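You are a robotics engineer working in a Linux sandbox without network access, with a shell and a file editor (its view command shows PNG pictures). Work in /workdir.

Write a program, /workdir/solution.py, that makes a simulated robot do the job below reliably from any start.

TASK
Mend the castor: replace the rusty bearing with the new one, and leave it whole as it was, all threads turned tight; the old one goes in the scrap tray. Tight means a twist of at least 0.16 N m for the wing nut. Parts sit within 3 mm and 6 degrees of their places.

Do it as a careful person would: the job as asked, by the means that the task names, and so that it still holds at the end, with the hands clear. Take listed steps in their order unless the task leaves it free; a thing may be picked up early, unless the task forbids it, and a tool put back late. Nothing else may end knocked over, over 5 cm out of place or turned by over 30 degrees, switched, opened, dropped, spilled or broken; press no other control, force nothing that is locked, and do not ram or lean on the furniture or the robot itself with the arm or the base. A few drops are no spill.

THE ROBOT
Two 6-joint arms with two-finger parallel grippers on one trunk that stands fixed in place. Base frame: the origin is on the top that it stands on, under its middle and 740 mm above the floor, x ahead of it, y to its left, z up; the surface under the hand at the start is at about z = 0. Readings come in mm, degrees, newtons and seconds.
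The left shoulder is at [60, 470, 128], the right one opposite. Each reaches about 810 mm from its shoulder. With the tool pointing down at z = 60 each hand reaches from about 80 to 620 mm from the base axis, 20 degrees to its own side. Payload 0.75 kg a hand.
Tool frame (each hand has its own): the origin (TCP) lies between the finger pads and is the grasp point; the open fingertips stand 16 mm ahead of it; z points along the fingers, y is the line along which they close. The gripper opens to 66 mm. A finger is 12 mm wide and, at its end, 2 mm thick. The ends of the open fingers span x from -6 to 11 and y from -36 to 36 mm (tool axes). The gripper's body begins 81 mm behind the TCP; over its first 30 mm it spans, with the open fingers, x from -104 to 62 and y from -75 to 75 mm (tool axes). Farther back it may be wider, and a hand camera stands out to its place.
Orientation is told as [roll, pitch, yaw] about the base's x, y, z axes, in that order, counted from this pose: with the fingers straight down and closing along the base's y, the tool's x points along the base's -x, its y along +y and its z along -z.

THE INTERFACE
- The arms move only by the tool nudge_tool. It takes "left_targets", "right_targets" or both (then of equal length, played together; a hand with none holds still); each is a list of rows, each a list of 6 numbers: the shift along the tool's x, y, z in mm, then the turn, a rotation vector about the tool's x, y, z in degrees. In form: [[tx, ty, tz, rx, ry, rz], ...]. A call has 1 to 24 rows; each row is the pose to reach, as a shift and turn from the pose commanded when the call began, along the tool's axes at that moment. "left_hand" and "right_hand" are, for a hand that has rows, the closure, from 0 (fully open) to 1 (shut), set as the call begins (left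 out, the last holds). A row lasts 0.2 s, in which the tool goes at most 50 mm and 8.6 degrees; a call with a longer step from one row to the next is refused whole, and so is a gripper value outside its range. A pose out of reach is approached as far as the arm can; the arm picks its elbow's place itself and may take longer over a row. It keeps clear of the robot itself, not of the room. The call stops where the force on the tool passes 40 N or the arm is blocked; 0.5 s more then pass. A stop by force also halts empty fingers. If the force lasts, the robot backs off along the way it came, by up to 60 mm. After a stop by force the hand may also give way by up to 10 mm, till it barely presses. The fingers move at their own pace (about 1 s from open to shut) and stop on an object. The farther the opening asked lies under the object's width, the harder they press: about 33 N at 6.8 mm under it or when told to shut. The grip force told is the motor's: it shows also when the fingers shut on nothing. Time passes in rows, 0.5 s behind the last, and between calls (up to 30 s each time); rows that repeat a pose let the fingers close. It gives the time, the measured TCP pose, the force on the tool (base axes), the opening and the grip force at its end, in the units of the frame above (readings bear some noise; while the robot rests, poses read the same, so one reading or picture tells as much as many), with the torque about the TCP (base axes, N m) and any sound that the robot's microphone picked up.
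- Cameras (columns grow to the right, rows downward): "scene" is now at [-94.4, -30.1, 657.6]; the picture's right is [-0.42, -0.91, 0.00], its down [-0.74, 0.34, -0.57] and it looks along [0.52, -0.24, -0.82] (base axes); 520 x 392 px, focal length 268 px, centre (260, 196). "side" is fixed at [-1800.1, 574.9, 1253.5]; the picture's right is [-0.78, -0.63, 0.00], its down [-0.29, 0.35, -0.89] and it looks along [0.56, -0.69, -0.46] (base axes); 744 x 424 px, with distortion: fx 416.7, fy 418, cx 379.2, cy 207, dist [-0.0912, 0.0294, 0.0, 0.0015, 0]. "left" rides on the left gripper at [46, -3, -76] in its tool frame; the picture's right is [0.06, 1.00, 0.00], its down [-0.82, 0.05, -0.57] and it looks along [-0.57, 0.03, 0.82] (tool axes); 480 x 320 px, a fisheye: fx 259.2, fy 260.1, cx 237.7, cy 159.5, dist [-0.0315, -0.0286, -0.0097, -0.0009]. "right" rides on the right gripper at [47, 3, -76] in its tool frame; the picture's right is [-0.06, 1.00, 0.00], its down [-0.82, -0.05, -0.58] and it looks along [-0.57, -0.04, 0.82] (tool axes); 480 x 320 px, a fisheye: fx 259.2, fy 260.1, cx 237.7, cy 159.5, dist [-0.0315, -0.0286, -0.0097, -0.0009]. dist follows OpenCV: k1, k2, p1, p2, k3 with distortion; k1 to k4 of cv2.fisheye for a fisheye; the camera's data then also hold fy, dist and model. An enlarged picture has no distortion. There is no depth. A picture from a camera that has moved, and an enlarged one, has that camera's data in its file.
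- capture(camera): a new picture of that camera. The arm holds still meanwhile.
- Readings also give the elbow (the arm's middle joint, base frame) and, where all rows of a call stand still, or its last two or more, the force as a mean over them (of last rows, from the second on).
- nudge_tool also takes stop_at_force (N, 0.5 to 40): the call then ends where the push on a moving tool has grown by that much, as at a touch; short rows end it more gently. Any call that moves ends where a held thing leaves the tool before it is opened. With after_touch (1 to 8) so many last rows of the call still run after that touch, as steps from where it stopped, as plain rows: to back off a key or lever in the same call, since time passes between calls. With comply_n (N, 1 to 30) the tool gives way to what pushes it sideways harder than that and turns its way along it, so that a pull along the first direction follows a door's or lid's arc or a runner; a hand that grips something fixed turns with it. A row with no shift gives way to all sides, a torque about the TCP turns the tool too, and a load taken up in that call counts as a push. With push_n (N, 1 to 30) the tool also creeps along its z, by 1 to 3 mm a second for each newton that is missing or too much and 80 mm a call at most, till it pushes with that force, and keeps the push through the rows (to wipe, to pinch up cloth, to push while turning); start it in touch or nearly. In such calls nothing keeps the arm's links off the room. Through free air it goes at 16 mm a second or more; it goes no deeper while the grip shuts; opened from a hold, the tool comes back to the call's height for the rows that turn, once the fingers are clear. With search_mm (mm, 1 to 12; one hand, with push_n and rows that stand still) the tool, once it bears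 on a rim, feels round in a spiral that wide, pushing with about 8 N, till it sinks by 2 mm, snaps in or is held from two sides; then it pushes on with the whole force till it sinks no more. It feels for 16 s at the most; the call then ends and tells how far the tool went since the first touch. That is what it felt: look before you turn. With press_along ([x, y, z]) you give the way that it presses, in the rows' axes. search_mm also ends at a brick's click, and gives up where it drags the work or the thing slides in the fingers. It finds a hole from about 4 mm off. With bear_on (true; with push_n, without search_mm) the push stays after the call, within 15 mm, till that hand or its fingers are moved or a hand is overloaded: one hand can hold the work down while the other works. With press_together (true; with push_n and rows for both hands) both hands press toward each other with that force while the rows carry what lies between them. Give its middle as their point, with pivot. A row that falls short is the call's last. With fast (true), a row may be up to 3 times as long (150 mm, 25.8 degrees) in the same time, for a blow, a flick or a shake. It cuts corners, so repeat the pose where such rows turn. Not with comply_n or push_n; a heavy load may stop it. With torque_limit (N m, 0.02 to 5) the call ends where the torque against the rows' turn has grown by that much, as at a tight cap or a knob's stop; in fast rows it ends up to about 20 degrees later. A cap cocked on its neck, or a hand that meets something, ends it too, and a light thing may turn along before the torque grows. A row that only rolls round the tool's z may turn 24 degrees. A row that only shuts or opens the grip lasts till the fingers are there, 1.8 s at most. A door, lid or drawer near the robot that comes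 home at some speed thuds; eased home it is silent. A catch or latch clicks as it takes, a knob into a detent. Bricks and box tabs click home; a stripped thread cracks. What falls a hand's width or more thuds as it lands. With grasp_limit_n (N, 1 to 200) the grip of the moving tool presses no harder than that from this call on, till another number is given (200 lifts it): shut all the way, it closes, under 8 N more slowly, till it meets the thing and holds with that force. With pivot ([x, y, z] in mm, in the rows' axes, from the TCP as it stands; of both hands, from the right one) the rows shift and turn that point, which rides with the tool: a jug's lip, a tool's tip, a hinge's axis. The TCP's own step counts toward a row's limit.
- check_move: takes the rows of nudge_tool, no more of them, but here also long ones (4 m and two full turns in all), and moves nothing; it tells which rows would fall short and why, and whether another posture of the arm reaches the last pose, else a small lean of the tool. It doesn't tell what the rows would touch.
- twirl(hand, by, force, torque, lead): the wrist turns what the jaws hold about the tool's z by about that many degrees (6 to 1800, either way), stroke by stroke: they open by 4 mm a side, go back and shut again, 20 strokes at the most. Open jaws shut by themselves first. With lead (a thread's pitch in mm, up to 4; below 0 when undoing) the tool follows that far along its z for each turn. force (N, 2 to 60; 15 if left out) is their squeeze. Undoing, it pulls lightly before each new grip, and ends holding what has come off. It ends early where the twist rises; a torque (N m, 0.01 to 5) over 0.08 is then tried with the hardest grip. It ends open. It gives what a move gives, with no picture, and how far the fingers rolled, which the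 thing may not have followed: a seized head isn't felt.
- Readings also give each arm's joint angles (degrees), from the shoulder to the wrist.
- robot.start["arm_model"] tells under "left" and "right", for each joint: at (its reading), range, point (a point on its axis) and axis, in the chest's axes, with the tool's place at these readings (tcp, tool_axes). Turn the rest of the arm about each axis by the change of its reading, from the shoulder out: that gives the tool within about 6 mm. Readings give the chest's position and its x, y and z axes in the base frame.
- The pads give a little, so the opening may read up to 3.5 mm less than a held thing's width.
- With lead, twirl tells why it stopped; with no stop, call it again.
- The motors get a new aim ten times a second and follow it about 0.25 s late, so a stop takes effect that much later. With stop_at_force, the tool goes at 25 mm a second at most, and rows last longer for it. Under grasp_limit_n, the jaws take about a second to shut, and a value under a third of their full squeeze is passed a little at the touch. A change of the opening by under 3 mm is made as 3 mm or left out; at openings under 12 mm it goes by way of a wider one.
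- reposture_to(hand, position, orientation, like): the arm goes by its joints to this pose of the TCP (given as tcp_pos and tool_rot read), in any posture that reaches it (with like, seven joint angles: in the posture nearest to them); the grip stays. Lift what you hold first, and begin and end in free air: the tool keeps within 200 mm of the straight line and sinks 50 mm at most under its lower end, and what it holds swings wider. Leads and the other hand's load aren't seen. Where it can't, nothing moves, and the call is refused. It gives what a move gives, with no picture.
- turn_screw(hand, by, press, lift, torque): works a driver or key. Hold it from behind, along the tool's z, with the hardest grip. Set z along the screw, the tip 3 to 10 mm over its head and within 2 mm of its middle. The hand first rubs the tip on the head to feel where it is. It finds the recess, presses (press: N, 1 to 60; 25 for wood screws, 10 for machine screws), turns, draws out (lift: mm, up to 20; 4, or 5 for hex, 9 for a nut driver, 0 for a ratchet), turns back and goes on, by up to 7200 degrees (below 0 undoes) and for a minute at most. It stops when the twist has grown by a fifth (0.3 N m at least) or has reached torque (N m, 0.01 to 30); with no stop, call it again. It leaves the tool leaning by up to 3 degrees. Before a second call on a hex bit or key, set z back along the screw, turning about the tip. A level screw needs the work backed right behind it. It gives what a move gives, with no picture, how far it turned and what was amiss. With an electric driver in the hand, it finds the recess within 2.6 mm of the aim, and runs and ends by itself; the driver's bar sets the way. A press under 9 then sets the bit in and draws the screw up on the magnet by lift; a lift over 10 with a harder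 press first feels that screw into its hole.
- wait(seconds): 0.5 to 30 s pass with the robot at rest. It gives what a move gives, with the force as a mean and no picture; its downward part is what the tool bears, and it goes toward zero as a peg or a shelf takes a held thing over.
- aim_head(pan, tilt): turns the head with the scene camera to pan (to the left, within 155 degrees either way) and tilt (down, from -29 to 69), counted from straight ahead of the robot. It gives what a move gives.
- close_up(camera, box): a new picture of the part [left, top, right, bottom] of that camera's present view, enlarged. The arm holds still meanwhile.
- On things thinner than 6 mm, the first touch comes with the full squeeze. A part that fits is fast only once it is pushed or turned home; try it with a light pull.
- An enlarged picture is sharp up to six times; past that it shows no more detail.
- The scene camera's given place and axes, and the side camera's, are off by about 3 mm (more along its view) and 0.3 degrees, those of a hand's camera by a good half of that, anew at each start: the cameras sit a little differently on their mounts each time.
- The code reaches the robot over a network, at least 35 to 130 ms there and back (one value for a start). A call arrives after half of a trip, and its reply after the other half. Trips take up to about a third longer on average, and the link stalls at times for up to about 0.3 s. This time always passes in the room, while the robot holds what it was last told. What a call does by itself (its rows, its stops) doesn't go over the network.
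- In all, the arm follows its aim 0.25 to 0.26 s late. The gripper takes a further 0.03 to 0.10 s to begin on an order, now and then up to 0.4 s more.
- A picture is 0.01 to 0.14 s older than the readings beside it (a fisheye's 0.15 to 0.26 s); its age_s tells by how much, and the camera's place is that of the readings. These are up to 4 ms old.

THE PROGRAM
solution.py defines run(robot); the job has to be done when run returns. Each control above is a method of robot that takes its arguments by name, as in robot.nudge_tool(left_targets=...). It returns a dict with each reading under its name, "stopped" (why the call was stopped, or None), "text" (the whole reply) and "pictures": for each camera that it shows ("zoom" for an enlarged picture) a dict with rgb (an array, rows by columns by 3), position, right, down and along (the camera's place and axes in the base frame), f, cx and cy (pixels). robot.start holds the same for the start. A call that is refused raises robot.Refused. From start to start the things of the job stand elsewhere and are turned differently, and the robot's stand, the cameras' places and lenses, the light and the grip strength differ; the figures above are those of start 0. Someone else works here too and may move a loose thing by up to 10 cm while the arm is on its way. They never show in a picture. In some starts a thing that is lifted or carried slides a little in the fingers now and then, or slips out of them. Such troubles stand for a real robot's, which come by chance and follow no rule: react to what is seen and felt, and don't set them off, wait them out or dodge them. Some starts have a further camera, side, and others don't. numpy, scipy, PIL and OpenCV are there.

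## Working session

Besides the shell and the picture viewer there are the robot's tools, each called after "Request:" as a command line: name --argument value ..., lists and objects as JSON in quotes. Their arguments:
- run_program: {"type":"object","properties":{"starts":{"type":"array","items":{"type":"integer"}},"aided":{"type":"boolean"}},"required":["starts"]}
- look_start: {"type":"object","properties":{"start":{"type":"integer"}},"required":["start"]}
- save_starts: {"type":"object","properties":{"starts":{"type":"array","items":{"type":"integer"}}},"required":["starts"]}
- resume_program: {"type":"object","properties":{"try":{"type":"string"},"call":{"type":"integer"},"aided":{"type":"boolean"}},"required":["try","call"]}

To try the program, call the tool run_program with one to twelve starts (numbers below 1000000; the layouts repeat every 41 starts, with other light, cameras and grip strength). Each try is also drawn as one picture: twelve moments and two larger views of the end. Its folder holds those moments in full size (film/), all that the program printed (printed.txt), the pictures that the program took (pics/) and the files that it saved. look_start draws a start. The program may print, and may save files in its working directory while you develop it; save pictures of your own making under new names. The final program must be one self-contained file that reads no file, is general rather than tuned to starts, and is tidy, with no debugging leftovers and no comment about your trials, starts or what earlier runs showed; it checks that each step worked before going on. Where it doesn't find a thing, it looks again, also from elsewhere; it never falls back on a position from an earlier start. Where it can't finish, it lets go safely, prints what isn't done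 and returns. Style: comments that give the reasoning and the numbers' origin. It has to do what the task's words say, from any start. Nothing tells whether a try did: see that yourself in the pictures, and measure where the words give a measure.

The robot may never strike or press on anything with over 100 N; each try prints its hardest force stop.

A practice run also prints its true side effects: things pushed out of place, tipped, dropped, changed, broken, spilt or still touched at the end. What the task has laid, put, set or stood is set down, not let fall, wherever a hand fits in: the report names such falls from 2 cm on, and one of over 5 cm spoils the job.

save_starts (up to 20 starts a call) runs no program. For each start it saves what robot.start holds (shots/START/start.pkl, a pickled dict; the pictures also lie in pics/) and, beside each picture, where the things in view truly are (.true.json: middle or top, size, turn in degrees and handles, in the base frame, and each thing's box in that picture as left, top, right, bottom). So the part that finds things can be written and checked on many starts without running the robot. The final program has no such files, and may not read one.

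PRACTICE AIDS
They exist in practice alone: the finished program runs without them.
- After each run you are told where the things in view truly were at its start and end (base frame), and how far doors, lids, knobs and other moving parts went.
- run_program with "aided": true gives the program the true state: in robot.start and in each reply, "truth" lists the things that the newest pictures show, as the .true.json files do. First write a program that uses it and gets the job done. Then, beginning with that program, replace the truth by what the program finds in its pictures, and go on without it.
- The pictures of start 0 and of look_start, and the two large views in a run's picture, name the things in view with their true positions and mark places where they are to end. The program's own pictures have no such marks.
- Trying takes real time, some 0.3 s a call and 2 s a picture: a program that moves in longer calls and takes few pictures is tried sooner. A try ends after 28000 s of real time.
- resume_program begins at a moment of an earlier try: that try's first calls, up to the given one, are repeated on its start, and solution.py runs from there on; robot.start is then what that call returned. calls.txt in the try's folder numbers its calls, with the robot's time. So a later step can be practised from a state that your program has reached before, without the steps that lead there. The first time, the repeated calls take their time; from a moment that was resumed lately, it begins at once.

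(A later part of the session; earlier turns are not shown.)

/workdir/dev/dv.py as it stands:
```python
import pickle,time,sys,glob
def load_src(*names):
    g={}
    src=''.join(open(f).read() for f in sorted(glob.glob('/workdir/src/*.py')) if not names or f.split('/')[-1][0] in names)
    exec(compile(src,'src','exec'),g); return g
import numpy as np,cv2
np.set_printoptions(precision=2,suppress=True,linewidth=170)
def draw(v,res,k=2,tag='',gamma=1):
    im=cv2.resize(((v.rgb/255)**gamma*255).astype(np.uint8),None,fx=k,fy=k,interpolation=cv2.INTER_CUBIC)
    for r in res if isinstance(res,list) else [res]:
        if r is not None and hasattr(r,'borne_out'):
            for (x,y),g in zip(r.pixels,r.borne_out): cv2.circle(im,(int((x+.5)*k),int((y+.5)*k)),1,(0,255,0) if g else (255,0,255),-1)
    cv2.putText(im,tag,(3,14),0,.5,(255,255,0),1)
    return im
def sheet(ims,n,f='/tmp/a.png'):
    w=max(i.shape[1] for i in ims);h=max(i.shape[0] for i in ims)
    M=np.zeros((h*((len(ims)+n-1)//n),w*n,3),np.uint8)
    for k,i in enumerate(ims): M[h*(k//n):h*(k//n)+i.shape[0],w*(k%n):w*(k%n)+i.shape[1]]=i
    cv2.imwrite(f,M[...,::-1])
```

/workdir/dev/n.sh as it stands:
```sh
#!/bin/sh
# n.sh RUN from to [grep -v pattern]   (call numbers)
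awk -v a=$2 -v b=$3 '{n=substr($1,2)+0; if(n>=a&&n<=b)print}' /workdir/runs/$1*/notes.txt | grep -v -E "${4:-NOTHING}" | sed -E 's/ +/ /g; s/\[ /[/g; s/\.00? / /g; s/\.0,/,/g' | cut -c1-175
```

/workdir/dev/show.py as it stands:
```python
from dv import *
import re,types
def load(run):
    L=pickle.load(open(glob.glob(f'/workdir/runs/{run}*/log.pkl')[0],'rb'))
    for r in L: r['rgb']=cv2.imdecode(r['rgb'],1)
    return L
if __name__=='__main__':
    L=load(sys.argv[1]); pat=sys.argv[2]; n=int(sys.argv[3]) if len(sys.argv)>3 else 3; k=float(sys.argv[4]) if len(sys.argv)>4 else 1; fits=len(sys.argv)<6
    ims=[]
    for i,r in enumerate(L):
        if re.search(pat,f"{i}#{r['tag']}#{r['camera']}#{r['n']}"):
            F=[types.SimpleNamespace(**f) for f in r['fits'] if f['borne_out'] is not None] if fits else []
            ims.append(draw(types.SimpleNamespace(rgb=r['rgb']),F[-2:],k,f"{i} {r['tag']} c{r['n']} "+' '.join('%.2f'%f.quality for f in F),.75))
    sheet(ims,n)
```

```bash
cd /workdir; grep -E "STEP|MISHAP|SOUND" runs/028*/notes.txt | head -60; ls runs/028*/ runs/028*/film
```

```text
[12] == STEP wing nut stem -> aside t 14 cpu 2
[145] == STEP wing nut held -> aside t 219 cpu 11
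[154] == STEP thick washer stem -> aside t 233 cpu 11
[166] == STEP thick washer held -> aside t 251 cpu 12
[175] == STEP red bumper stem -> aside t 264 cpu 12
[188] == STEP red bumper held -> aside t 284 cpu 13
[197] == STEP steel sleeve stem -> aside t 298 cpu 13
[212] == STEP steel sleeve held -> aside t 320 cpu 14
[254] !! MISHAP the place to set it down has changed check_ground<set_down<advance<persist
[254] == STEP steel sleeve held -> aside t 367 cpu 30
[261] !! MISHAP the place to set it down has changed check_ground<set_down<advance<persist
[261] == STEP steel sleeve held -> aside t 382 cpu 30
[264] SOUND heard: thud
[267] !! MISHAP the place to set it down has changed check_ground<set_down<advance<persist
[267] == STEP steel sleeve held -> aside t 391 cpu 30
[275] == STEP dust cover stem -> aside t 404 cpu 31
[287] !! MISHAP the dust cover isn't on the stem confirm<grip_on_stem<advance<persist
[289] == STEP dust cover lost -> aside t 416 cpu 34
[299] == STEP top race stem -> aside t 421 cpu 35
[312] !! MISHAP the top race isn't on the stem confirm<grip_on_stem<advance<persist
[314] == STEP top race lost -> aside t 434 cpu 39
[396] !! MISHAP the top race isn't on the stem confirm<find_again<advance<persist
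[398] == STEP top race lost -> aside t 522 cpu 60
[479] !! MISHAP the top race isn't on the stem confirm<find_again<advance<persist
[481] == STEP top race lost -> aside t 609 cpu 82
[527] == STEP rusty bearing stem -> in the scrap tray t 660 cpu 95
[541] !! MISHAP the rusty bearing isn't on the stem confirm<grip_on_stem<advance<persist
[543] == STEP rusty bearing lost -> in the scrap tray t 678 cpu 98
[626] !! MISHAP the rusty bearing isn't on the stem confirm<find_again<advance<persist
[628] == STEP rusty bearing lost -> in the scrap tray t 773 cpu 126
[707] !! MISHAP the rusty bearing isn't on the stem confirm<find_again<advance<persist
[709] == STEP rusty bearing lost -> in the scrap tray t 865 cpu 152
[795] !! MISHAP the castor doesn't look as it should sight<gauge<confirm<find_again
[796] !! MISHAP the castor doesn't look as it should sight<gauge<confirm<find_again
[800] !! MISHAP the rusty bearing isn't on the stem confirm<find_again<advance<persist
[802] == STEP rusty bearing lost -> in the scrap tray t 966 cpu 187
[874] !! MISHAP the castor doesn't look as it should sight<gauge<confirm<find_again
[875] !! MISHAP the castor doesn't look as it should sight<gauge<confirm<find_again
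[879] !! MISHAP the castor doesn't look as it should sight<gauge<confirm<find_again
[880] !! MISHAP the castor doesn't look as it should sight<gauge<confirm<find_again
[881] !! MISHAP the castor doesn't look as it should sight<gauge<confirm<find_again
[882] !! MISHAP the castor doesn't look as it should sight<gauge<confirm<find_again
[885] !! MISHAP the rusty bearing isn't on the stem confirm<find_again<advance<persist
[887] == STEP rusty bearing lost -> in the scrap tray t 1061 cpu 216
[958] !! MISHAP the castor doesn't look as it should sight<gauge<confirm<find_again
[959] !! MISHAP the castor doesn't look as it should sight<gauge<confirm<find_again
[960] !! MISHAP the castor doesn't look as it should sight<gauge<confirm<find_again
[961] !! MISHAP the castor doesn't look as it should sight<gauge<confirm<find_again
[962] !! MISHAP the castor doesn't look as it should sight<gauge<confirm<find_again
[964] !! MISHAP the castor doesn't look as it should sight<gauge<confirm<find_again
[965] !! MISHAP the castor doesn't look as it should sight<gauge<confirm<find_again
[969] !! MISHAP the rusty bearing isn't on the stem confirm<find_again<advance<persist
runs/028_start13/:
calls.txt
ck.pkl
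film
film.png
log.pkl
notes.txt
pics
printed.txt
solution.py

runs/028_start13/film:
00_0s.png
01_44s.png
02_95s.png
03_154s.png
04_241s.png
05_367s.png
06_517s.png
07_615s.png
08_724s.png
09_862s.png
10_972s.png
11_1153s.png
```

```bash
cd /workdir/dev; ./n.sh 028 175 280 'colour' | head -150
```

```text
[175] fit 29 spot_lying<set_down thick washer q 0.83 moved [2.1 0.4 -0.5 -0.2 0.4 -0. ] p [234.1 148.2 -0.5] tilt 0.5 TRUE [235, 147, 3.0] 0 -96 0
[175] shift l [-2.4 3.7 2.5] [-1.7 2.1 0. ]
[175] == STEP red bumper stem -> aside t 264 cpu 12
[176] l swing<travel 7 tip [232. 151.7 129.2] F [-1. 1. -5.] Tz 0.09 gap 65.90 j7 4 
[177] l swing<travel 14 tip [348.8 68.1 243.9] F [-9. 12. -7.] Tz 0.14 gap 65.90 j7 0 
[178] fit 30 sight<gauge Turned q 0.85 moved [0. -0.2 0.1 -0.6 -0.3 0. ] p [351. 69.4 0.1] tilt 0.7
[178] shift l [-0.9 3.3 2.3] [-1.4 2.3 0. ]
[178] fit 30 gauge<confirm red bumper q 0.96 moved [-0.2 0.2 -0.5 0. 0.1 -0. ] p [349.9 71.6 156.5] tilt 0.1 TRUE [350, 70, 168.0] 157 -90 0
[179] l line<reach 7 tip [350.2 69.1 185.4] F [7. -11. 3.] Tz -0.14 gap 65.90 j7 1 
[180] l trim<reach 4 tip [349.7 72.4 186.8] F [3. -4. -2.] Tz -0.04 gap 65.90 j7 1 
[181] fit 31 sight<grip_on_stem Turned q 0.90 moved [0.3 0.1 0.4 0.1 -0.1 0. ] p [350.6 71.7 0.4] tilt 0.1
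[181] shift l [-1.1 3.2 1.9] [-1.5 2.4 0. ]
[182] l line<reach 4 tip [351.4 71. 168.7] F [7. -9. 3.] Tz -0.08 gap 65.90 j7 2 
[183] l trim<reach 3 tip [348.6 71.2 164.1] F [7. -10. 2.] Tz 0.11 gap 65.90 j7 2 
[184] l trim<reach 3 tip [350.7 71.8 163.6] F [5. -6. -0.] Tz 0.09 gap 65.90 j7 2 
[185] l trim<reach 3 tip [349.7 71.7 164.2] F [5. -7. -1.] Tz 0.01 gap 65.90 j7 2 
[186] l take<grip_on_stem 1 tip [348.5 72.4 164.1] F [3. -3. 0.] Tz -0.02 gap 57 j7 2 
[187] l line<move_on_stem 3 tip [348.3 73.1 172.1] F [0. -0. -7.] Tz -0.04 gap 57 j7 2 
[188] l line<move_on_stem 10 tip [346.7 73.8 247.6] F [-8. 11. -8.] Tz 0.13 gap 57 j7 1 
[188] == STEP red bumper held -> aside t 284 cpu 13
[189] l swing<travel 8 tip [294.4 147. 260.2] F [7. -9. 4.] Tz -0.13 gap 57 j7 1 
[190] l swing<travel 15 tip [438.7 239.3 78.4] F [1. -2. 3.] Tz -0.02 gap 57 j7 3 
[191] fit 32 check_load<check_ground red bumper q 0.82 moved [-0.4 -0.4 -0. 0.5 0.8 0. ] p [439.7 238.8 70.9] tilt 1.1 TRUE [441, 236, 81.0] 69 -67 1
[192] l line<reach 6 tip [439.2 240.5 17.9] F [2. -1. 3.] Tz -0.06 gap 57 j7 5 
[193] l press<set_down 8 tip [441.1 239.1 8.5] F [-2. 3. 5.] Tz -0.10 gap 56.70 j7 5 3
[194] l open<set_down 1 tip [439.5 240.4 5.1] F [1. -2. 3.] Tz 0.07 gap 65.90 j7 5 
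[195] l line<set_down 8 tip [437.6 240.6 62.5] F [-0. -1. -6.] Tz 0.08 gap 65.90 j7 4 
[196] l open<set_down 1 tip [437.8 240.6 62.8] F [0. -2. -6.] Tz 0.05 gap 65.90 j7 4 
[197] fit 33 spot_lying<set_down red bumper q 0.90 moved [-1. 1. 0.7 -0. 0.6 0. ] p [441.2 239.4 0.7] tilt 0.6 TRUE [444, 237, 11.0] 0 -66 0
[197] shift l [-2.5 3.9 1.3] [-1.8 1.9 0. ]
[197] == STEP steel sleeve stem -> aside t 298 cpu 13
[198] l swing<travel 13 tip [296.3 145.1 254.5] F [0. -0. -5.] Tz 0.11 gap 65.90 j7 2 
[199] l swing<travel 10 tip [349.5 70.3 247.3] F [-8. 11. -8.] Tz 0.12 gap 65.90 j7 1 
[200] fit 34 sight<gauge Turned q 0.87 moved [0.4 0.2 -0.2 0.3 0. 0. ] p [350.4 72.2 -0.2] tilt 0.3
[200] shift l [-1.3 3.5 2.5] [-1.7 2.3 0. ]
[200] fit 34 gauge<confirm steel sleeve q 0.93 moved [-0.4 0.5 -0.4 0.3 0.1 0. ] p [349.6 71.9 156.6] tilt 0.3 TRUE [349, 71, 172.0] 157 -90 0
[201] l line<reach 7 tip [351. 68.5 196.1] F [7. -12. 4.] Tz -0.05 gap 65.90 j7 1 
[202] l trim<reach 4 tip [350. 72.7 193.1] F [8. -12. 3.] Tz -0.11 gap 65.90 j7 2 
[203] fit 35 sight<grip_on_stem Turned q 0.90 moved [-0.5 0.5 0.5 0. -0.1 0. ] p [349.8 71.9 0.5] tilt 0.1
[203] shift l [-0.8 3. 2. ] [-1.7 2.3 0. ]
[204] l trim<reach 3 tip [347.6 73.9 192.1] F [1. -1. -4.] Tz 0.05 gap 65.90 j7 2 
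[205] l trim<reach 3 tip [349.6 73.2 192.6] F [1. -2. -4.] Tz 0.05 gap 65.90 j7 2 
[206] l trim<reach 3 tip [349.7 72.9 194.3] F [-0. 2. -5.] Tz -0.03 gap 65.90 j7 2 
[207] l line<reach 4 tip [350. 70.7 176.3] F [7. -10. 2.] Tz -0.02 gap 65.90 j7 2 
[208] l trim<reach 3 tip [348.9 71.9 169.5] F [8. -11. 2.] Tz -0.04 gap 65.90 j7 2 
[209] l trim<reach 3 tip [349.9 71. 170.2] F [6. -8. 0.] Tz -0.11 gap 65.90 j7 2 
[210] l take<grip_on_stem 1 tip [349.7 72.1 170.6] F [5. -6. -0.] Tz -0.06 gap 20.80 j7 2 
[211] l line<move_on_stem 3 tip [348.5 72.6 178.8] F [5. -6. -3.] Tz 0.10 gap 19.70 j7 2 
[212] l line<move_on_stem 10 tip [347.5 73.4 252.9] F [-8. 12. -8.] Tz 0.13 gap 19.70 j7 1 
[212] == STEP steel sleeve held -> aside t 320 cpu 14
[213] l swing<travel 13 tip [364.6 313.7 154.2] F [8. -5. 1.] Tz -0.06 gap 19.70 j7 3 
[214] l swing<travel 9 tip [364.7 316.5 82.8] F [1. 1. 3.] Tz -0.05 gap 19.70 j7 5 
[215] fit 36 check_load<check_ground steel sleeve q 0.78 moved [2.3 -1. -0.7 -0.3 0.2 0. ] p [367. 315.3 68.1] tilt 0.5 TRUE [368, 313, 83.0] 68 -48 1
[216] l swing<travel 16 tip [236.1 377.2 304.9] F [-1. -1. -6.] Tz 0.15 gap 19.70 j7 3 
[219] fit 38 find_tray<take_stock Box q 0.81 moved [-0.9 0.9 0. -0. -0. 0.1] p [331.6 -230.4 0. ] tilt 0 yaw 90
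[220] fit 39 identify<search_view wing nut q 0.09 moved [2.5 1.1 0.6 -0.3 -0.2 2.9] p [312.5 498.5 0.6] tilt 0.3 yaw 3 TRUE [351, 205, 12.0] 0 -36 0
[220] fit 39 identify<search_view wing nut q 0.23 moved [9.9 0.7 1.6 -0.4 0. 2.4] p [319.9 498.1 1.6] tilt 0.4 yaw 47 TRUE [351, 205, 12.0] 0 -36 0
[220] fit 39 identify<search_view wing nut q 0.19 moved [0.7 1.8 0.3 0.1 0.1 -0.1] p [310.7 499.4 0.3] tilt 0.1 yaw 90 TRUE [351, 205, 12.0] 0 -36 0
[220] fit 39 identify<search_view wing nut q 0.09 moved [-3.8 -0.7 -0.7 0.1 -0.2 10.7] p [306.3 496.8 -0.7] tilt 0.1 yaw 146 TRUE [351, 205, 12.0] 0 -36 0
[220] fit 39 identify<search_view wing nut q 0.22 moved [0.1 0. 0. -0.1 -0. 0.1] p [319.9 498.1 1.6] tilt 0.5 yaw 48 TRUE [351, 205, 12.0] 0 -36 0
[220] fit 39 identify<search_view wing nut q 0.21 moved [0.1 0.1 -0.1 -0.2 -0.1 0.1] p [320. 498.1 1.6] tilt 0.6 yaw 48 TRUE [351, 205, 12.0] 0 -36 0
[220] fit 39 identify<search_view wing nut q 0.21 moved [0. 0. -0. -0. -0. 0.] p [320. 498.1 1.5] tilt 0.7 yaw 48 TRUE [351, 205, 12.0] 0 -36 0
[220] fit 39 identify<search_view wing nut q 0.21 moved [0.4 0.3 -0.4 -0.2 -0.1 0.1] p [320.2 498.4 1.2] tilt 0.7 yaw 48 TRUE [351, 205, 12.0] 0 -36 0
[220] fit 39 identify<search_view wing nut q 0.21 moved [0. 0. -0. -0.1 -0. 0. ] p [320.3 498.4 1.2] tilt 0.7 yaw 48 TRUE [351, 205, 12.0] 0 -36 0
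[221] fit 40 identify<search_view wing nut q 0.12 moved [-0.1 -10.3 -1.9 0.2 -0.1 -3.6] p [232.5 487.2 -1.9] tilt 0.3 yaw -4 TRUE [351, 205, 12.0] 0 -36 0
[221] fit 40 identify<search_view wing nut q 0.17 moved [-1.8 -1.6 -0.5 -0.4 0.1 4. ] p [230.7 495.8 -0.5] tilt 0.3 yaw 49 TRUE [351, 205, 12.0] 0 -36 0
[221] fit 40 identify<search_view wing nut q 0.21 moved [-1.9 1.7 0.2 0.6 0. 11.8] p [230.6 499.3 0.2] tilt 0.4 yaw 102 TRUE [351, 205, 12.0] 0 -36 0
[221] fit 40 identify<search_view wing nut q 0.15 moved [-3.3 -0.8 -0.6 0.1 -0.3 1.2] p [229.2 496.8 -0.6] tilt 0.3 yaw 136 TRUE [351, 205, 12.0] 0 -36 0
[221] fit 40 identify<search_view wing nut q 0.18 moved [0.2 -0.4 -0.2 0.4 0.4 -2.8] p [230.7 499. 0. ] tilt 0.9 yaw 99 TRUE [351, 205, 12.0] 0 -36 0
[221] fit 40 identify<search_view wing nut q 0.19 moved [-0.3 -0. 0.1 0.7 0.1 4.4] p [230.4 499.4 0.3] tilt 0.9 yaw 106 TRUE [351, 205, 12.0] 0 -36 0
[221] fit 40 identify<search_view wing nut q 0.21 moved [0. -0. 0.1 0.2 0.1 0.3] p [230.3 499.5 0.4] tilt 1.1 yaw 107 TRUE [351, 205, 12.0] 0 -36 0
[221] fit 40 identify<search_view wing nut q 0.22 moved [-0.3 -0.4 0.7 0.5 0.8 0.3] p [230.2 499. 0.9] tilt 1.2 yaw 102 TRUE [351, 205, 12.0] 0 -36 0
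[221] fit 40 identify<search_view wing nut q 0.21 moved [-0. -0. 0. 0. 0.1 0. ] p [230.1 499. 1. ] tilt 1.2 yaw 102 TRUE [351, 205, 12.0] 0 -36 0
[222] fit 41 identify<search_view wing nut q 0.13 moved [13.2 -2.3 2.1 0.3 1.4 5.5] p [410.4 495.3 2.1] tilt 1.4 yaw 6 TRUE [351, 205, 12.0] 0 -36 0
[222] fit 41 identify<search_view wing nut q 0.07 moved [2.1 2. 0.8 0.2 -0.1 -1.2] p [399.6 499.6 0.8] tilt 0.2 yaw 44 TRUE [351, 205, 12.0] 0 -36 0
[222] fit 41 identify<search_view wing nut q 0.19 moved [2.5 1.7 0.9 -0.5 0.4 6. ] p [399.9 499.1 0.9] tilt 0.6 yaw 96 TRUE [351, 205, 12.0] 0 -36 0
[222] fit 41 identify<search_view wing nut q 0.16 moved [2.3 2.1 0.9 0.5 0.2 -25.9] p [399.7 499.6 0.9] tilt 0.4 yaw 109 TRUE [351, 205, 12.0] 0 -36 0
[222] fit 41 identify<search_view wing nut q 0.19 moved [-0. -0. 0. -0.2 0.2 0. ] p [399.8 499. 0.9] tilt 0.9 yaw 96 TRUE [351, 205, 12.0] 0 -36 0
[222] fit 41 identify<search_view wing nut q 0.19 moved [-0.1 -0. 0. -0.2 0.7 0.1] p [399.6 499. 0.9] tilt 1.3 yaw 96 TRUE [351, 205, 12.0] 0 -36 0
[222] fit 41 identify<search_view wing nut q 0.18 moved [-0.1 -0. -0. -0.1 0.3 0.1] p [399.5 499. 0.9] tilt 1.5 yaw 96 TRUE [351, 205, 12.0] 0 -36 0
[222] fit 41 identify<search_view wing nut q 0.18 moved [-0.3 0.1 0.1 0.3 1.3 0.6] p [399.3 499.3 1. ] tilt 1.8 yaw 97 TRUE [351, 205, 12.0] 0 -36 0
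[222] fit 41 identify<search_view wing nut q 0.20 moved [0.5 -0.1 0.3 0.2 0.4 -2. ] p [399.7 499.2 1.3] tilt 2.1 yaw 95 TRUE [351, 205, 12.0] 0 -36 0
[223] fit 42 identify<search_view wing nut q 0.13 moved [2. -2.9 0.7 0.2 -0. -1.7] p [264.6 -252.8 0.7] tilt 0.3 yaw -2 TRUE [351, 205, 12.0] 0 -36 0
[223] fit 42 identify<search_view wing nut q 0.16 moved [-0.4 -4.8 0.4 -0.1 -0.1 16.7] p [262.1 -254.8 0.4] tilt 0.1 yaw 62 TRUE [351, 205, 12.0] 0 -36 0
[223] fit 42 identify<search_view wing nut q 0.25 moved [4.1 -3.3 0.9 0.1 0.4 -3.5] p [266.6 -253.3 0.9] tilt 0.3 yaw 86 TRUE [351, 205, 12.0] 0 -36 0
[223] fit 42 identify<search_view wing nut q 0.17 moved [1.6 -3.9 0.6 0.5 -0.1 -19.4] p [264.2 -253.8 0.6] tilt 0.9 yaw 116 TRUE [351, 205, 12.0] 0 -36 0
[223] fit 42 identify<search_view wing nut q 0.24 moved [-0. -0.1 -0. -0. 0.1 -0.9] p [266.5 -253.4 0.8] tilt 0.5 yaw 86 TRUE [351, 205, 12.0] 0 -36 0
[223] fit 42 identify<search_view wing nut q 0.25 moved [0. -0.1 -0.1 -0.1 0.3 -1.2] p [266.6 -253.4 0.8] tilt 0.6 yaw 85 TRUE [351, 205, 12.0] 0 -36 0
[223] fit 42 identify<search_view wing nut q 0.24 moved [-0. -0. -0. -0.1 0.2 0.1] p [266.5 -253.5 0.8] tilt 0.8 yaw 85 TRUE [351, 205, 12.0] 0 -36 0
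[223] fit 42 identify<search_view wing nut q 0.25 moved [-0.5 1.1 0.6 -0.5 2.2 -0.8] p [265.6 -252.4 1.4] tilt 2.6 yaw 86 TRUE [351, 205, 12.0] 0 -36 0
[223] fit 42 identify<search_view wing nut q 0.27 moved [-0.2 -0.7 0.2 -0.1 0.4 1. ] p [265.3 -253.1 1.6] tilt 3 yaw 87 TRUE [351, 205, 12.0] 0 -36 0
[224] fit 43 identify<search_view wing nut q 0.20 moved [6.6 0.6 0.9 0.2 0.4 2.2] p [269. -214.3 0.9] tilt 0.5 yaw 2 TRUE [351, 205, 12.0] 0 -36 0
[224] fit 43 identify<search_view wing nut q 0.17 moved [4.1 1.6 0.4 0.4 0.3 -2.9] p [266.5 -213.3 0.4] tilt 0.5 yaw 42 TRUE [351, 205, 12.0] 0 -36 0
[224] fit 43 identify<search_view wing nut q 0.25 moved [3.7 2.2 0.4 -0.1 0.2 -5.3] p [266.2 -212.9 0.4] tilt 0.3 yaw 85 TRUE [351, 205, 12.0] 0 -36 0
[224] fit 43 identify<search_view wing nut q 0.20 moved [6.6 0.6 0.9 0.3 -0.1 0.8] p [269.1 -214.4 0.9] tilt 0.2 yaw 136 TRUE [351, 205, 12.0] 0 -36 0
[224] fit 43 identify<search_view wing nut q 0.28 moved [0. -0.3 0.1 -0.1 0.2 0. ] p [266.1 -213.2 0.4] tilt 0.4 yaw 85 TRUE [351, 205, 12.0] 0 -36 0
[224] fit 43 identify<search_view wing nut q 0.28 moved [0.7 -1.8 0.5 0.1 -1.5 -0.6] p [267.1 -214.6 0.8] tilt 1.2 yaw 84 TRUE [351, 205, 12.0] 0 -36 0
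[224] fit 43 identify<search_view wing nut q 0.27 moved [0. -0.2 -0. 0. -0.3 -0.1] p [267.2 -214.8 0.8] tilt 1.5 yaw 84 TRUE [351, 205, 12.0] 0 -36 0
[224] fit 43 identify<search_view wing nut q 0.27 moved [1. -2.1 -0.1 0.1 -1.9 -0.6] p [267.6 -215. 0.3] tilt 1.6 yaw 84 TRUE [351, 205, 12.0] 0 -36 0
[224] fit 43 identify<search_view wing nut q 0.27 moved [0. 0. -0.1 0.1 -0.2 0. ] p [267.7 -214.9 0.2] tilt 1.8 yaw 84 TRUE [351, 205, 12.0] 0 -36 0
[225] r swing<travel 4 tip [241. -375.3 301.8] F [-5. 0. -7.] Tz -0.11 gap 65.90 j7 -0 
[226] r open<use 1 tip [241. -375.3 301.9] F [-5. 0. -5.] Tz -0.13 gap 65.90 j7 -0 
[227] fit 44 calibrate<use Fingers q 0.99 moved [-3.1 -0.7 1.1 -0. -0. 0. ] p [237.7 -376. 318.4] tilt 165.5
[228] r swing<travel 20 tip [373.3 -27.4 211.3] F [-8. -13. -6.] Tz 0.13 gap 65.90 j7 -0 
[229] fit 45 hand_views<take_stock Box q 0.53 moved [7.2 2.2 4. 1.1 0.1 -0.3] p [357.1 75. 4. ] tilt 1.1 yaw -91
[229] fit 45 hand_views<take_stock Box q 0.60 moved [6.9 -0. 7.8 1.7 -0. -1.7] p [357.1 73.7 7.9] tilt 1.7 yaw -92
[229] fit 45 hand_views<take_stock Box q 0.65 moved [-0.1 -1. 1.3 0. -0.1 -0.7] p [357.2 72.8 9.2] tilt 1.8 yaw -93
[229] shift r [-6.4 5.3 -6.2] [-1.8 0.2 0. ]
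[230] fit 46 identify<search_view wing nut q 0 moved [0. 0. 0. 0. 0. 0.] p [52.5 115. 0. ] tilt 0 yaw -0 TRUE [351, 205, 12.0] 0 -36 0
[230] fit 46 identify<search_view wing nut q 0 moved [0. 0. 0. 0. 0. 0.] p [52.5 115. 0. ] tilt 0 yaw 45 TRUE [351, 205, 12.0] 0 -36 0
[230] fit 46 identify<search_view wing nut q 0 moved [0. 0. 0. 0. 0. 0.] p [52.5 115. 0. ] tilt 0 yaw 90 TRUE [351, 205, 12.0] 0 -36 0
[230] fit 46 identify<search_view wing nut q 0 moved [0. 0. 0. 0. 0. 0.] p [52.5 115. 0. ] tilt 0 yaw 135 TRUE [351, 205, 12.0] 0 -36 0
[230] fit 46 identify<search_view wing nut q 0 moved [0. 0. 0. 0. 0. -0.] p [52.5 115. 0. ] tilt 0 yaw -0 TRUE [351, 205, 12.0] 0 -36 0
[230] fit 46 identify<search_view wing nut q 0 moved [-0. -0. 0. 0. 0. -0.] p [52.5 115. 0. ] tilt 0 yaw 0 TRUE [351, 205, 12.0] 0 -36 0
[230] fit 46 identify<search_view wing nut q 0 moved [0. 0. 0. 0. 0. 0.] p [52.5 115. 0. ] tilt 0 yaw 0 TRUE [351, 205, 12.0] 0 -36 0
[230] fit 46 identify<search_view wing nut q 0 moved [-0. -0. 0. 0. 0. 0.] p [52.5 115. 0. ] tilt 0 yaw 0 TRUE [351, 205, 12.0] 0 -36 0
[230] fit 46 identify<search_view wing nut q 0 moved [0. 0. 0. 0. 0. 0.] p [52.5 115. 0. ] tilt 0 yaw 0 TRUE [351, 205, 12.0] 0 -36 0
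[231] fit 47 identify<search_view wing nut q 0 moved [0. 0. 0. 0. 0. 0.] p [30. 157.5 0. ] tilt 0.1 yaw -0 TRUE [351, 205, 12.0] 0 -36 0
[231] fit 47 identify<search_view wing nut q 0 moved [0. 0. -0. 0. 0. 0.] p [30. 157.5 0. ] tilt 0 yaw 45 TRUE [351, 205, 12.0] 0 -36 0
[231] fit 47 identify<search_view wing nut q 0 moved [0. 0. -0. 0. 0. 0.] p [30. 157.5 0. ] tilt 0 yaw 90 TRUE [351, 205, 12.0] 0 -36 0
[231] fit 47 identify<search_view wing nut q 0 moved [0. 0. 0. 0. 0. 0.] p [30. 157.5 0. ] tilt 0 yaw 135 TRUE [351, 205, 12.0] 0 -36 0
[231] fit 47 identify<search_view wing nut q 0 moved [0. 0. 0. 0. 0. 0.] p [30. 157.5 0. ] tilt 0.1 yaw -0 TRUE [351, 205, 12.0] 0 -36 0
[231] fit 47 identify<search_view wing nut q 0 moved [0. 0. 0. 0. 0. 0.] p [30. 157.5 0. ] tilt 0 yaw -0 TRUE [351, 205, 12.0] 0 -36 0
[231] fit 47 identify<search_view wing nut q 0 moved [0. 0. 0. 0. 0. 0.] p [30. 157.5 0. ] tilt 0 yaw -0 TRUE [351, 205, 12.0] 0 -36 0
[231] fit 47 identify<search_view wing nut q 0 moved [0. 0. 0. 0. 0. 0.] p [30. 157.5 0. ] tilt 0.1 yaw -0 TRUE [351, 205, 12.0] 0 -36 0
[231] fit 47 identify<search_view wing nut q 0 moved [0. 0. 0. 0. 0. 0.] p [30. 157.5 0. ] tilt 0.1 yaw -0 TRUE [351, 205, 12.0] 0 -36 0
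[232] fit 48 identify<search_view wing nut q 0 moved [0. 0. 0. 0. 0. 0.] p [-20. 105. 0.] tilt 0 yaw 0 TRUE [351, 205, 12.0] 0 -36 0
[232] fit 48 identify<search_view wing nut q 0 moved [0. 0. 0. 0. 0. 0.] p [-20. 105. 0.] tilt 0 yaw 45 TRUE [351, 205, 12.0] 0 -36 0
[232] fit 48 identify<search_view wing nut q 0 moved [0. 0. 0. 0. 0. 0.] p [-20. 105. 0.] tilt 0 yaw 90 TRUE [351, 205, 12.0] 0 -36 0
[232] fit 48 identify<search_view wing nut q 0 moved [0. 0. 0. 0. 0. 0.] p [-20. 105. 0.] tilt 0 yaw 135 TRUE [351, 205, 12.0] 0 -36 0
[232] fit 48 identify<search_view wing nut q 0 moved [0. 0. 0. 0. 0. 0.] p [-20. 105. 0.] tilt 0 yaw 0 TRUE [351, 205, 12.0] 0 -36 0
[232] fit 48 identify<search_view wing nut q 0 moved [0. 0. 0. 0. 0. 0.] p [-20. 105. 0.] tilt 0 yaw 0 TRUE [351, 205, 12.0] 0 -36 0
[232] fit 48 identify<search_view wing nut q 0 moved [0. 0. 0. 0. 0. 0.] p [-20. 105. 0.] tilt 0 yaw 0 TRUE [351, 205, 12.0] 0 -36 0
[232] fit 48 identify<search_view wing nut q 0 moved [0. 0. 0. 0. 0. 0.] p [-20. 105. 0.] tilt 0 yaw 0 TRUE [351, 205, 12.0] 0 -36 0
[232] fit 48 identify<search_view wing nut q 0 moved [0. 0. 0. 0. 0. 0.] p [-20. 105. 0.] tilt 0 yaw 0 TRUE [351, 205, 12.0] 0 -36 0
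[233] fit 49 identify<search_view wing nut q 0 moved [0. 0. 0. 0. 0. 0.] p [-20. 152.5 0. ] tilt 0 yaw 0 TRUE [351, 205, 12.0] 0 -36 0
[233] fit 49 identify<search_view wing nut q 0 moved [0. 0. 0. 0. 0. 0.] p [-20. 152.5 0. ] tilt 0 yaw 45 TRUE [351, 205, 12.0] 0 -36 0
[233] fit 49 identify<search_view wing nut q 0 moved [0. 0. 0. 0. 0. 0.] p [-20. 152.5 0. ] tilt 0 yaw 90 TRUE [351, 205, 12.0] 0 -36 0
[233] fit 49 identify<search_view wing nut q 0 moved [0. 0. 0. 0. 0. 0.] p [-20. 152.5 0. ] tilt 0 yaw 135 TRUE [351, 205, 12.0] 0 -36 0
[233] fit 49 identify<search_view wing nut q 0 moved [0. 0. 0. 0. 0. 0.] p [-20. 152.5 0. ] tilt 0 yaw 0 TRUE [351, 205, 12.0] 0 -36 0
[233] fit 49 identify<search_view wing nut q 0 moved [0. 0. 0. 0. 0. 0.] p [-20. 152.5 0. ] tilt 0 yaw 0 TRUE [351, 205, 12.0] 0 -36 0
[233] fit 49 identify<search_view wing nut q 0 moved [0. 0. 0. 0. 0. 0.] p [-20. 152.5 0. ] tilt 0 yaw 0 TRUE [351, 205, 12.0] 0 -36 0
[233] fit 49 identify<search_view wing nut q 0 moved [0. 0. 0. 0. 0. 0.] p [-20. 152.5 0. ] tilt 0 yaw 0 TRUE [351, 205, 12.0] 0 -36 0
[233] fit 49 identify<search_view wing nut q 0 moved [0. 0. 0. 0. 0. 0.] p [-20. 152.5 0. ] tilt 0 yaw 0 TRUE [351, 205, 12.0] 0 -36 0
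[234] r swing<travel 10 tip [320.7 44.3 207. ] F [-8. -17. -7.] Tz -0.09 gap 65.90 j7 -1 
[235] fit 50 hand_views<take_stock Box q 0.50 moved [-4.5 2.4 -6.8 -0.3 0.1 -0.2] p [345.5 73.3 -6.8] tilt 0.3 yaw -91
[235] fit 50 hand_views<take_stock Box q 0.46 moved [-3.1 6.2 -10.6 -0.6 0.7 -0.1] p [346.1 76.7 -10.6] tilt 0.9 yaw -91
[235] fit 50 hand_views<take_stock Box q 0.47 moved [-0. 0.1 -0.3 -0.1 0.1 -0.1] p [345.9 76.6 -10.9] tilt 1.1 yaw -91
[235] fit 50 hand_views<take_stock Box q 0.56 moved [-3.1 4.5 -20.1 -0.7 0.2 0.5] p [346.7 74.8 -20.1] tilt 0.8 yaw -90
[235] fit 50 hand_views<take_stock Box q 0.56 moved [0. -0. -0.1 -0. 0. 0.1] p [346.7 74.8 -20.2] tilt 0.8 yaw -90
```

```bash
cd /workdir/dev; ./n.sh 028 236 290 'wing nut q|colour' | head -80; python show.py 028 '^(34|35|36)#|check_ground.*#(25.|26.)$|gauge.*#27[0-9]$' 3 0.6
```

```text
[240] r swing<travel 14 tip [330.7 -125.5 207.3] F [6. 10. 2.] Tz -0.10 gap 65.90 j7 -2 
[241] fit 55 hand_views<take_stock Box q 0.50 moved [6. -3.9 1.4 0.3 0.8 -0.5] p [354.9 67.8 1.5] tilt 0.9 yaw -91
[241] fit 55 hand_views<take_stock Box q 0.62 moved [6. -6.1 3. 0.2 0.6 -3.1] p [355.2 65.5 3.1] tilt 0.6 yaw -94
[241] fit 55 hand_views<take_stock Box q 0.62 moved [0.3 0. -0.1 -0.2 -0.1 -0.5] p [355.6 65.3 2.9] tilt 0.5 yaw -94
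[241] fit 55 hand_views<take_stock Box q 0.62 moved [6.3 -5.8 2.5 -0.2 0.7 -3.6] p [355.7 65.3 2.5] tilt 0.6 yaw -94
[241] fit 55 hand_views<take_stock Box q 0.62 moved [0.1 0.1 -0.1 -0.1 -0. -0.2] p [355.8 65.2 2.4] tilt 0.6 yaw -95
[241] shift r [-13.9 11.5 -9.2] [-1.8 -0.3 -0. ]
[245] r swing<travel 19 tip [306.2 -88.2 210.4] F [-7. -7. -4.] Tz -0.16 gap 65.90 j7 -67 
[246] fit 59 hand_views<take_stock Box q 0.35 moved [0.4 -4.3 1.2 -0.7 0.9 -0.2] p [349.3 66.1 1.2] tilt 1.1 yaw -91
[246] fit 59 hand_views<take_stock Box q 0.52 moved [0.7 -0.7 -3.2 -1.5 1.2 -3.6] p [349.1 68.5 -3.1] tilt 1.9 yaw -94
[246] fit 59 hand_views<take_stock Box q 0.63 moved [-1.2 -4. -5.2 1.4 -1.4 -0. ] p [349.9 66.6 -8.3] tilt 0.2 yaw -94
[246] fit 59 hand_views<take_stock Box q 0.52 moved [0.8 1.2 -5.9 -3.5 1.1 -3.9] p [349.7 68. -5.7] tilt 3.3 yaw -95
[246] fit 59 hand_views<take_stock Box q 0.66 moved [-2. -3.8 -1. -0. -1.2 -0. ] p [349.4 64.2 -6.7] tilt 3.2 yaw -95
[246] shift r [-12.8 16.1 -0.8] [-1.8 -0.1 -0. ]
[252] r swing<travel 17 tip [353.7 -397.8 214. ] F [9. 1. 3.] Tz -0.07 gap 65.90 j7 -80 
[253] fit 65 hand_views<take_stock Box q 0.24 moved [0.7 -1.2 -4.9 -0.1 0.3 -0.1] p [350.4 70. -4.9] tilt 0.3 yaw -91
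[253] fit 65 hand_views<take_stock Box q 0.50 moved [19.6 -12.4 -22.3 1.7 0.8 -0.5] p [368.6 61.4 -22.3] tilt 1.9 yaw -91
[253] fit 65 hand_views<take_stock Box q 0.50 moved [0.3 -1.1 0.2 0.4 0. -0.3] p [368.9 60.8 -22.1] tilt 2.3 yaw -91
[253] fit 65 hand_views<take_stock Box q 0.52 moved [20.2 -17.1 -20.6 2.1 0.5 -2.5] p [369.7 57.2 -20.5] tilt 2.2 yaw -93
[253] fit 65 hand_views<take_stock Box q 0.53 moved [0.1 -0.4 0.2 0.1 0. -0.3] p [369.8 57. -20.3] tilt 2.4 yaw -93
[254] !! MISHAP the place to set it down has changed check_ground<set_down<advance<persist
[254] == STEP steel sleeve held -> aside t 367 cpu 30
[255] r swing<travel 16 tip [238.7 -377.7 305.2] F [2. -1. -3.] Tz 0.11 gap 65.90 j7 -7 
[256] l swing<travel 16 tip [362.9 316.3 84.4] F [0. -2. 3.] Tz -0.05 gap 19.70 j7 6 
[257] fit 67 check_load<check_ground steel sleeve q 0.82 moved [0.2 -0.2 -0.6 -0. -0.1 0. ] p [365.5 314.9 69.1] tilt 0.1 TRUE [366, 312, 84.0] 69 -48 1
[258] l swing<travel 16 tip [236.5 377.6 302.3] F [-0. 0. -7.] Tz 0.10 gap 19.70 j7 3 
[261] fit 69 find_tray<take_stock Box q 0.83 moved [-0.9 0.9 0. -0. -0. 0.1] p [331.6 -230.3 0. ] tilt 0 yaw 90
[261] !! MISHAP the place to set it down has changed check_ground<set_down<advance<persist
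[261] == STEP steel sleeve held -> aside t 382 cpu 30
[262] l swing<travel 16 tip [365.4 315.6 91.5] F [1. -0. 4.] Tz -0.06 gap 19.70 j7 5 
[263] fit 70 check_load<check_ground steel sleeve q 0.79 moved [-0.4 0.6 0.6 1.3 0.1 0. ] p [367.7 315.2 76.9] tilt 1.2 TRUE [368, 312, 91.0] 76 -48 2
[264] SOUND heard: thud
[264] l swing<travel 15 tip [235.4 377.2 304.6] F [-1. -1. -6.] Tz 0.15 gap 19.70 j7 3 
[267] fit 72 find_tray<take_stock Box q 0.82 moved [-0.9 0.9 0. -0. -0. 0.1] p [331.6 -230.4 0. ] tilt 0 yaw 90
[267] !! MISHAP the place to set it down has changed check_ground<set_down<advance<persist
[267] == STEP steel sleeve held -> aside t 391 cpu 30
[268] l swing<travel 16 tip [364.3 313.8 89.4] F [1. -2. 3.] Tz 0.07 gap 19.70 j7 3 
[269] fit 73 check_load<check_ground steel sleeve q 0.90 moved [-0. 0.3 0.2 -0.2 -0.2 0. ] p [366.6 313.2 74.9] tilt 0.9 TRUE [368, 310, 90.0] 74 -48 2
[270] l line<reach 7 tip [363.4 314.9 26.3] F [2. 1. 3.] Tz -0.07 gap 19.70 j7 5 
[271] l press<set_down 8 tip [363.4 314.9 15.2] F [1. 1. 6.] Tz -0.07 gap 19.70 j7 5 3
[272] l open<set_down 1 tip [361.7 315.7 12.4] F [-3. 3. 2.] Tz -0.12 gap 33.50 j7 5 
[273] l line<set_down 8 tip [360. 315.2 73.1] F [-1. 0. -5.] Tz 0.10 gap 33.50 j7 4 
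[274] l open<set_down 1 tip [360.3 315. 73.9] F [2. -1. -3.] Tz 0.09 gap 65.60 j7 4 
[275] fit 74 spot_lying<set_down steel sleeve q 0.78 moved [-0.5 1.1 -1.2 1.3 2.7 -0. ] p [364.5 315.8 -1.2] tilt 3 TRUE [368, 312, 15.0] 0 -48 0
[275] shift l [-6.7 5.9 2.2] [-3.1 -0.7 -0.1]
[275] == STEP dust cover stem -> aside t 404 cpu 31
[276] l swing<travel 7 tip [360.4 313.9 147.3] F [0. -1. -6.] Tz 0.05 gap 65.60 j7 3 
[277] l swing<travel 16 tip [350.6 71.8 245.3] F [-8. 11. -8.] Tz 0.09 gap 65.60 j7 1 
[278] fit 75 sight<gauge Turned q 0.90 moved [-0.7 0.2 0.5 0.3 0.2 0. ] p [348.8 72.4 0.5] tilt 0.4
[278] shift l [-1. 3.8 2. ] [-2. 2.1 0. ]
[278] fit 75 gauge<confirm dust cover q 0.40 moved [0.9 -0.9 0.1 -0.1 -0.1 -0. ] p [351. 70.4 145.1] tilt 0.1 TRUE [233, 393, 6.0] 0 122 180
[278] fit 75 gauge<confirm dust cover q 0.82 moved [1.6 -1. -11.5 0.3 -0.3 -0. ] p [351.7 70.3 133.5] tilt 0.4 TRUE [233, 393, 6.0] 0 122 180
[278] fit 75 gauge<confirm dust cover q 0.84 moved [-0. -0.3 -1.4 0.1 -0.1 -0. ] p [351.7 70. 132. ] tilt 0.5 TRUE [233, 393, 6.0] 0 122 180
[279] fit 76 sight<gauge Turned q 0.93 moved [-0. 0. 0.1 0. 0. 0. ] p [350. 71.4 0.1] tilt 0.0
[279] shift l [-1.1 3.8 2. ] [-2. 2. 0.]
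[279] fit 76 gauge<confirm dust cover q 0.42 moved [0.5 -1.1 0.1 -0.1 -0. -0. ] p [350.6 70.2 145.1] tilt 0.1 TRUE [233, 393, 6.0] 0 122 180
[279] fit 76 gauge<confirm dust cover q 0.32 moved [0.1 0.5 0.3 0.1 0.1 -0. ] p [350.2 71.8 145.3] tilt 0.2 TRUE [233, 393, 6.0] 0 122 180
[279] fit 76 gauge<confirm dust cover q 0.40 moved [0.4 -1.5 0.3 -0.1 -0. 0. ] p [350.6 70.3 145.6] tilt 0.1 TRUE [233, 393, 6.0] 0 122 180
[279] fit 76 gauge<confirm dust cover q 0.32 moved [0.2 0.3 -0.9 0.4 0.4 0. ] p [350.3 71.6 144.1] tilt 0.5 TRUE [233, 393, 6.0] 0 122 180
[279] fit 76 gauge<confirm dust cover q 0.38 moved [1. -1.2 0.1 -0. -0.1 -0. ] p [351.2 70.4 144.2] tilt 0.4 TRUE [233, 393, 6.0] 0 122 180
[280] fit 77 sight<gauge Turned q 0.95 moved [0.7 -0.8 0.6 -1.3 -1.1 0. ] p [353.8 66.9 0.6] tilt 1.7
[280] shift l [0. 2.4 1.4] [-0.7 3.1 0.1]
[280] fit 77 gauge<confirm dust cover q 0.35 moved [-0.7 1.3 -0.9 -0. -0. -0. ] p [349.4 72.6 152.1] tilt 0.1 TRUE [233, 393, 6.0] 0 122 180
[280] fit 77 gauge<confirm dust cover q 0.37 moved [-0.6 1.1 -2. -0.1 -0.1 -0. ] p [349.5 72.4 151. ] tilt 0.1 TRUE [233, 393, 6.0] 0 122 180
[280] fit 77 gauge<confirm dust cover q 0.37 moved [0. -0. -0.4 -0. -0. -0. ] p [349.5 72.3 150.7] tilt 0.2 TRUE [233, 393, 6.0] 0 122 180
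[280] fit 77 gauge<confirm dust cover q 0.49 moved [0.4 -0.3 -12.2 -0.4 -0.2 -0. ] p [350.5 71. 140.8] tilt 0.4 TRUE [233, 393, 6.0] 0 122 180
[280] fit 77 gauge<confirm dust cover q 0.48 moved [0.1 -0.1 -0.8 -0. -0. -0. ] p [350.6 70.9 140.1] tilt 0.5 TRUE [233, 393, 6.0] 0 122 180
[281] fit 78 sight<gauge Turned q 0.93 moved [-0.3 0.3 1.5 -0.3 -0.3 0. ] p [350.7 70.8 1.5] tilt 0.4
[281] shift l [0.8 1.6 -0.1] [-0.4 3.4 0.1]
[281] fit 78 gauge<confirm dust cover q 0.21 moved [0.2 -1. 0.7 -0. 0. 0. ] p [350.3 70.3 161.7] tilt 0 TRUE [233, 393, 6.0] 0 122 180
[281] fit 78 gauge<confirm dust cover q 0.37 moved [-3.9 1.2 -1.1 0. 0. 0. ] p [346.2 72.5 159.9] tilt 0.1 TRUE [233, 393, 6.0] 0 122 180
[281] fit 78 gauge<confirm dust cover q 0.37 moved [-0.1 -0. -0. 0. 0. 0. ] p [346.1 72.5 159.9] tilt 0.1 TRUE [233, 393, 6.0] 0 122 180
[281] fit 78 gauge<confirm dust cover q 0.30 moved [-0.7 2.7 -2.3 -0. -0.1 -0. ] p [349.4 74. 158.7] tilt 0.1 TRUE [233, 393, 6.0] 0 122 180
[281] fit 78 gauge<confirm dust cover q 0.30 moved [0. 0.1 -0. -0. -0. -0. ] p [349.4 74.1 158.7] tilt 0.1 TRUE [233, 393, 6.0] 0 122 180
[282] fit 79 sight<gauge Turned q 0.93 moved [-0.1 0.2 1. -0.1 -0.1 0. ] p [350.4 71.1 1. ] tilt 0.2
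[282] shift l [1.2 1.2 -1.1] [-0.3 3.5 0.1]
[282] fit 79 gauge<confirm dust cover q 0.21 moved [-2.2 1.9 -1.5 0. 0. -0. ] p [347.9 73.2 167.5] tilt 0 TRUE [233, 393, 6.0] 0 122 180
[282] fit 79 gauge<confirm dust cover q 0.35 moved [-3.9 2.1 -1.4 -0.1 -0.1 -0. ] p [346.2 73.4 167.6] tilt 0.1 TRUE [233, 393, 6.0] 0 122 180
[282] fit 79 gauge<confirm dust cover q 0.36 moved [-0. 0. -0. -0. -0. -0.] p [346.2 73.4 167.5] tilt 0.2 TRUE [233, 393, 6.0] 0 122 180
[282] fit 79 gauge<confirm dust cover q 0.36 moved [-3.9 2.1 -1.5 -0.2 -0.2 -0. ] p [346.2 73.4 167.5] tilt 0.3 TRUE [233, 393, 6.0] 0 122 180
```

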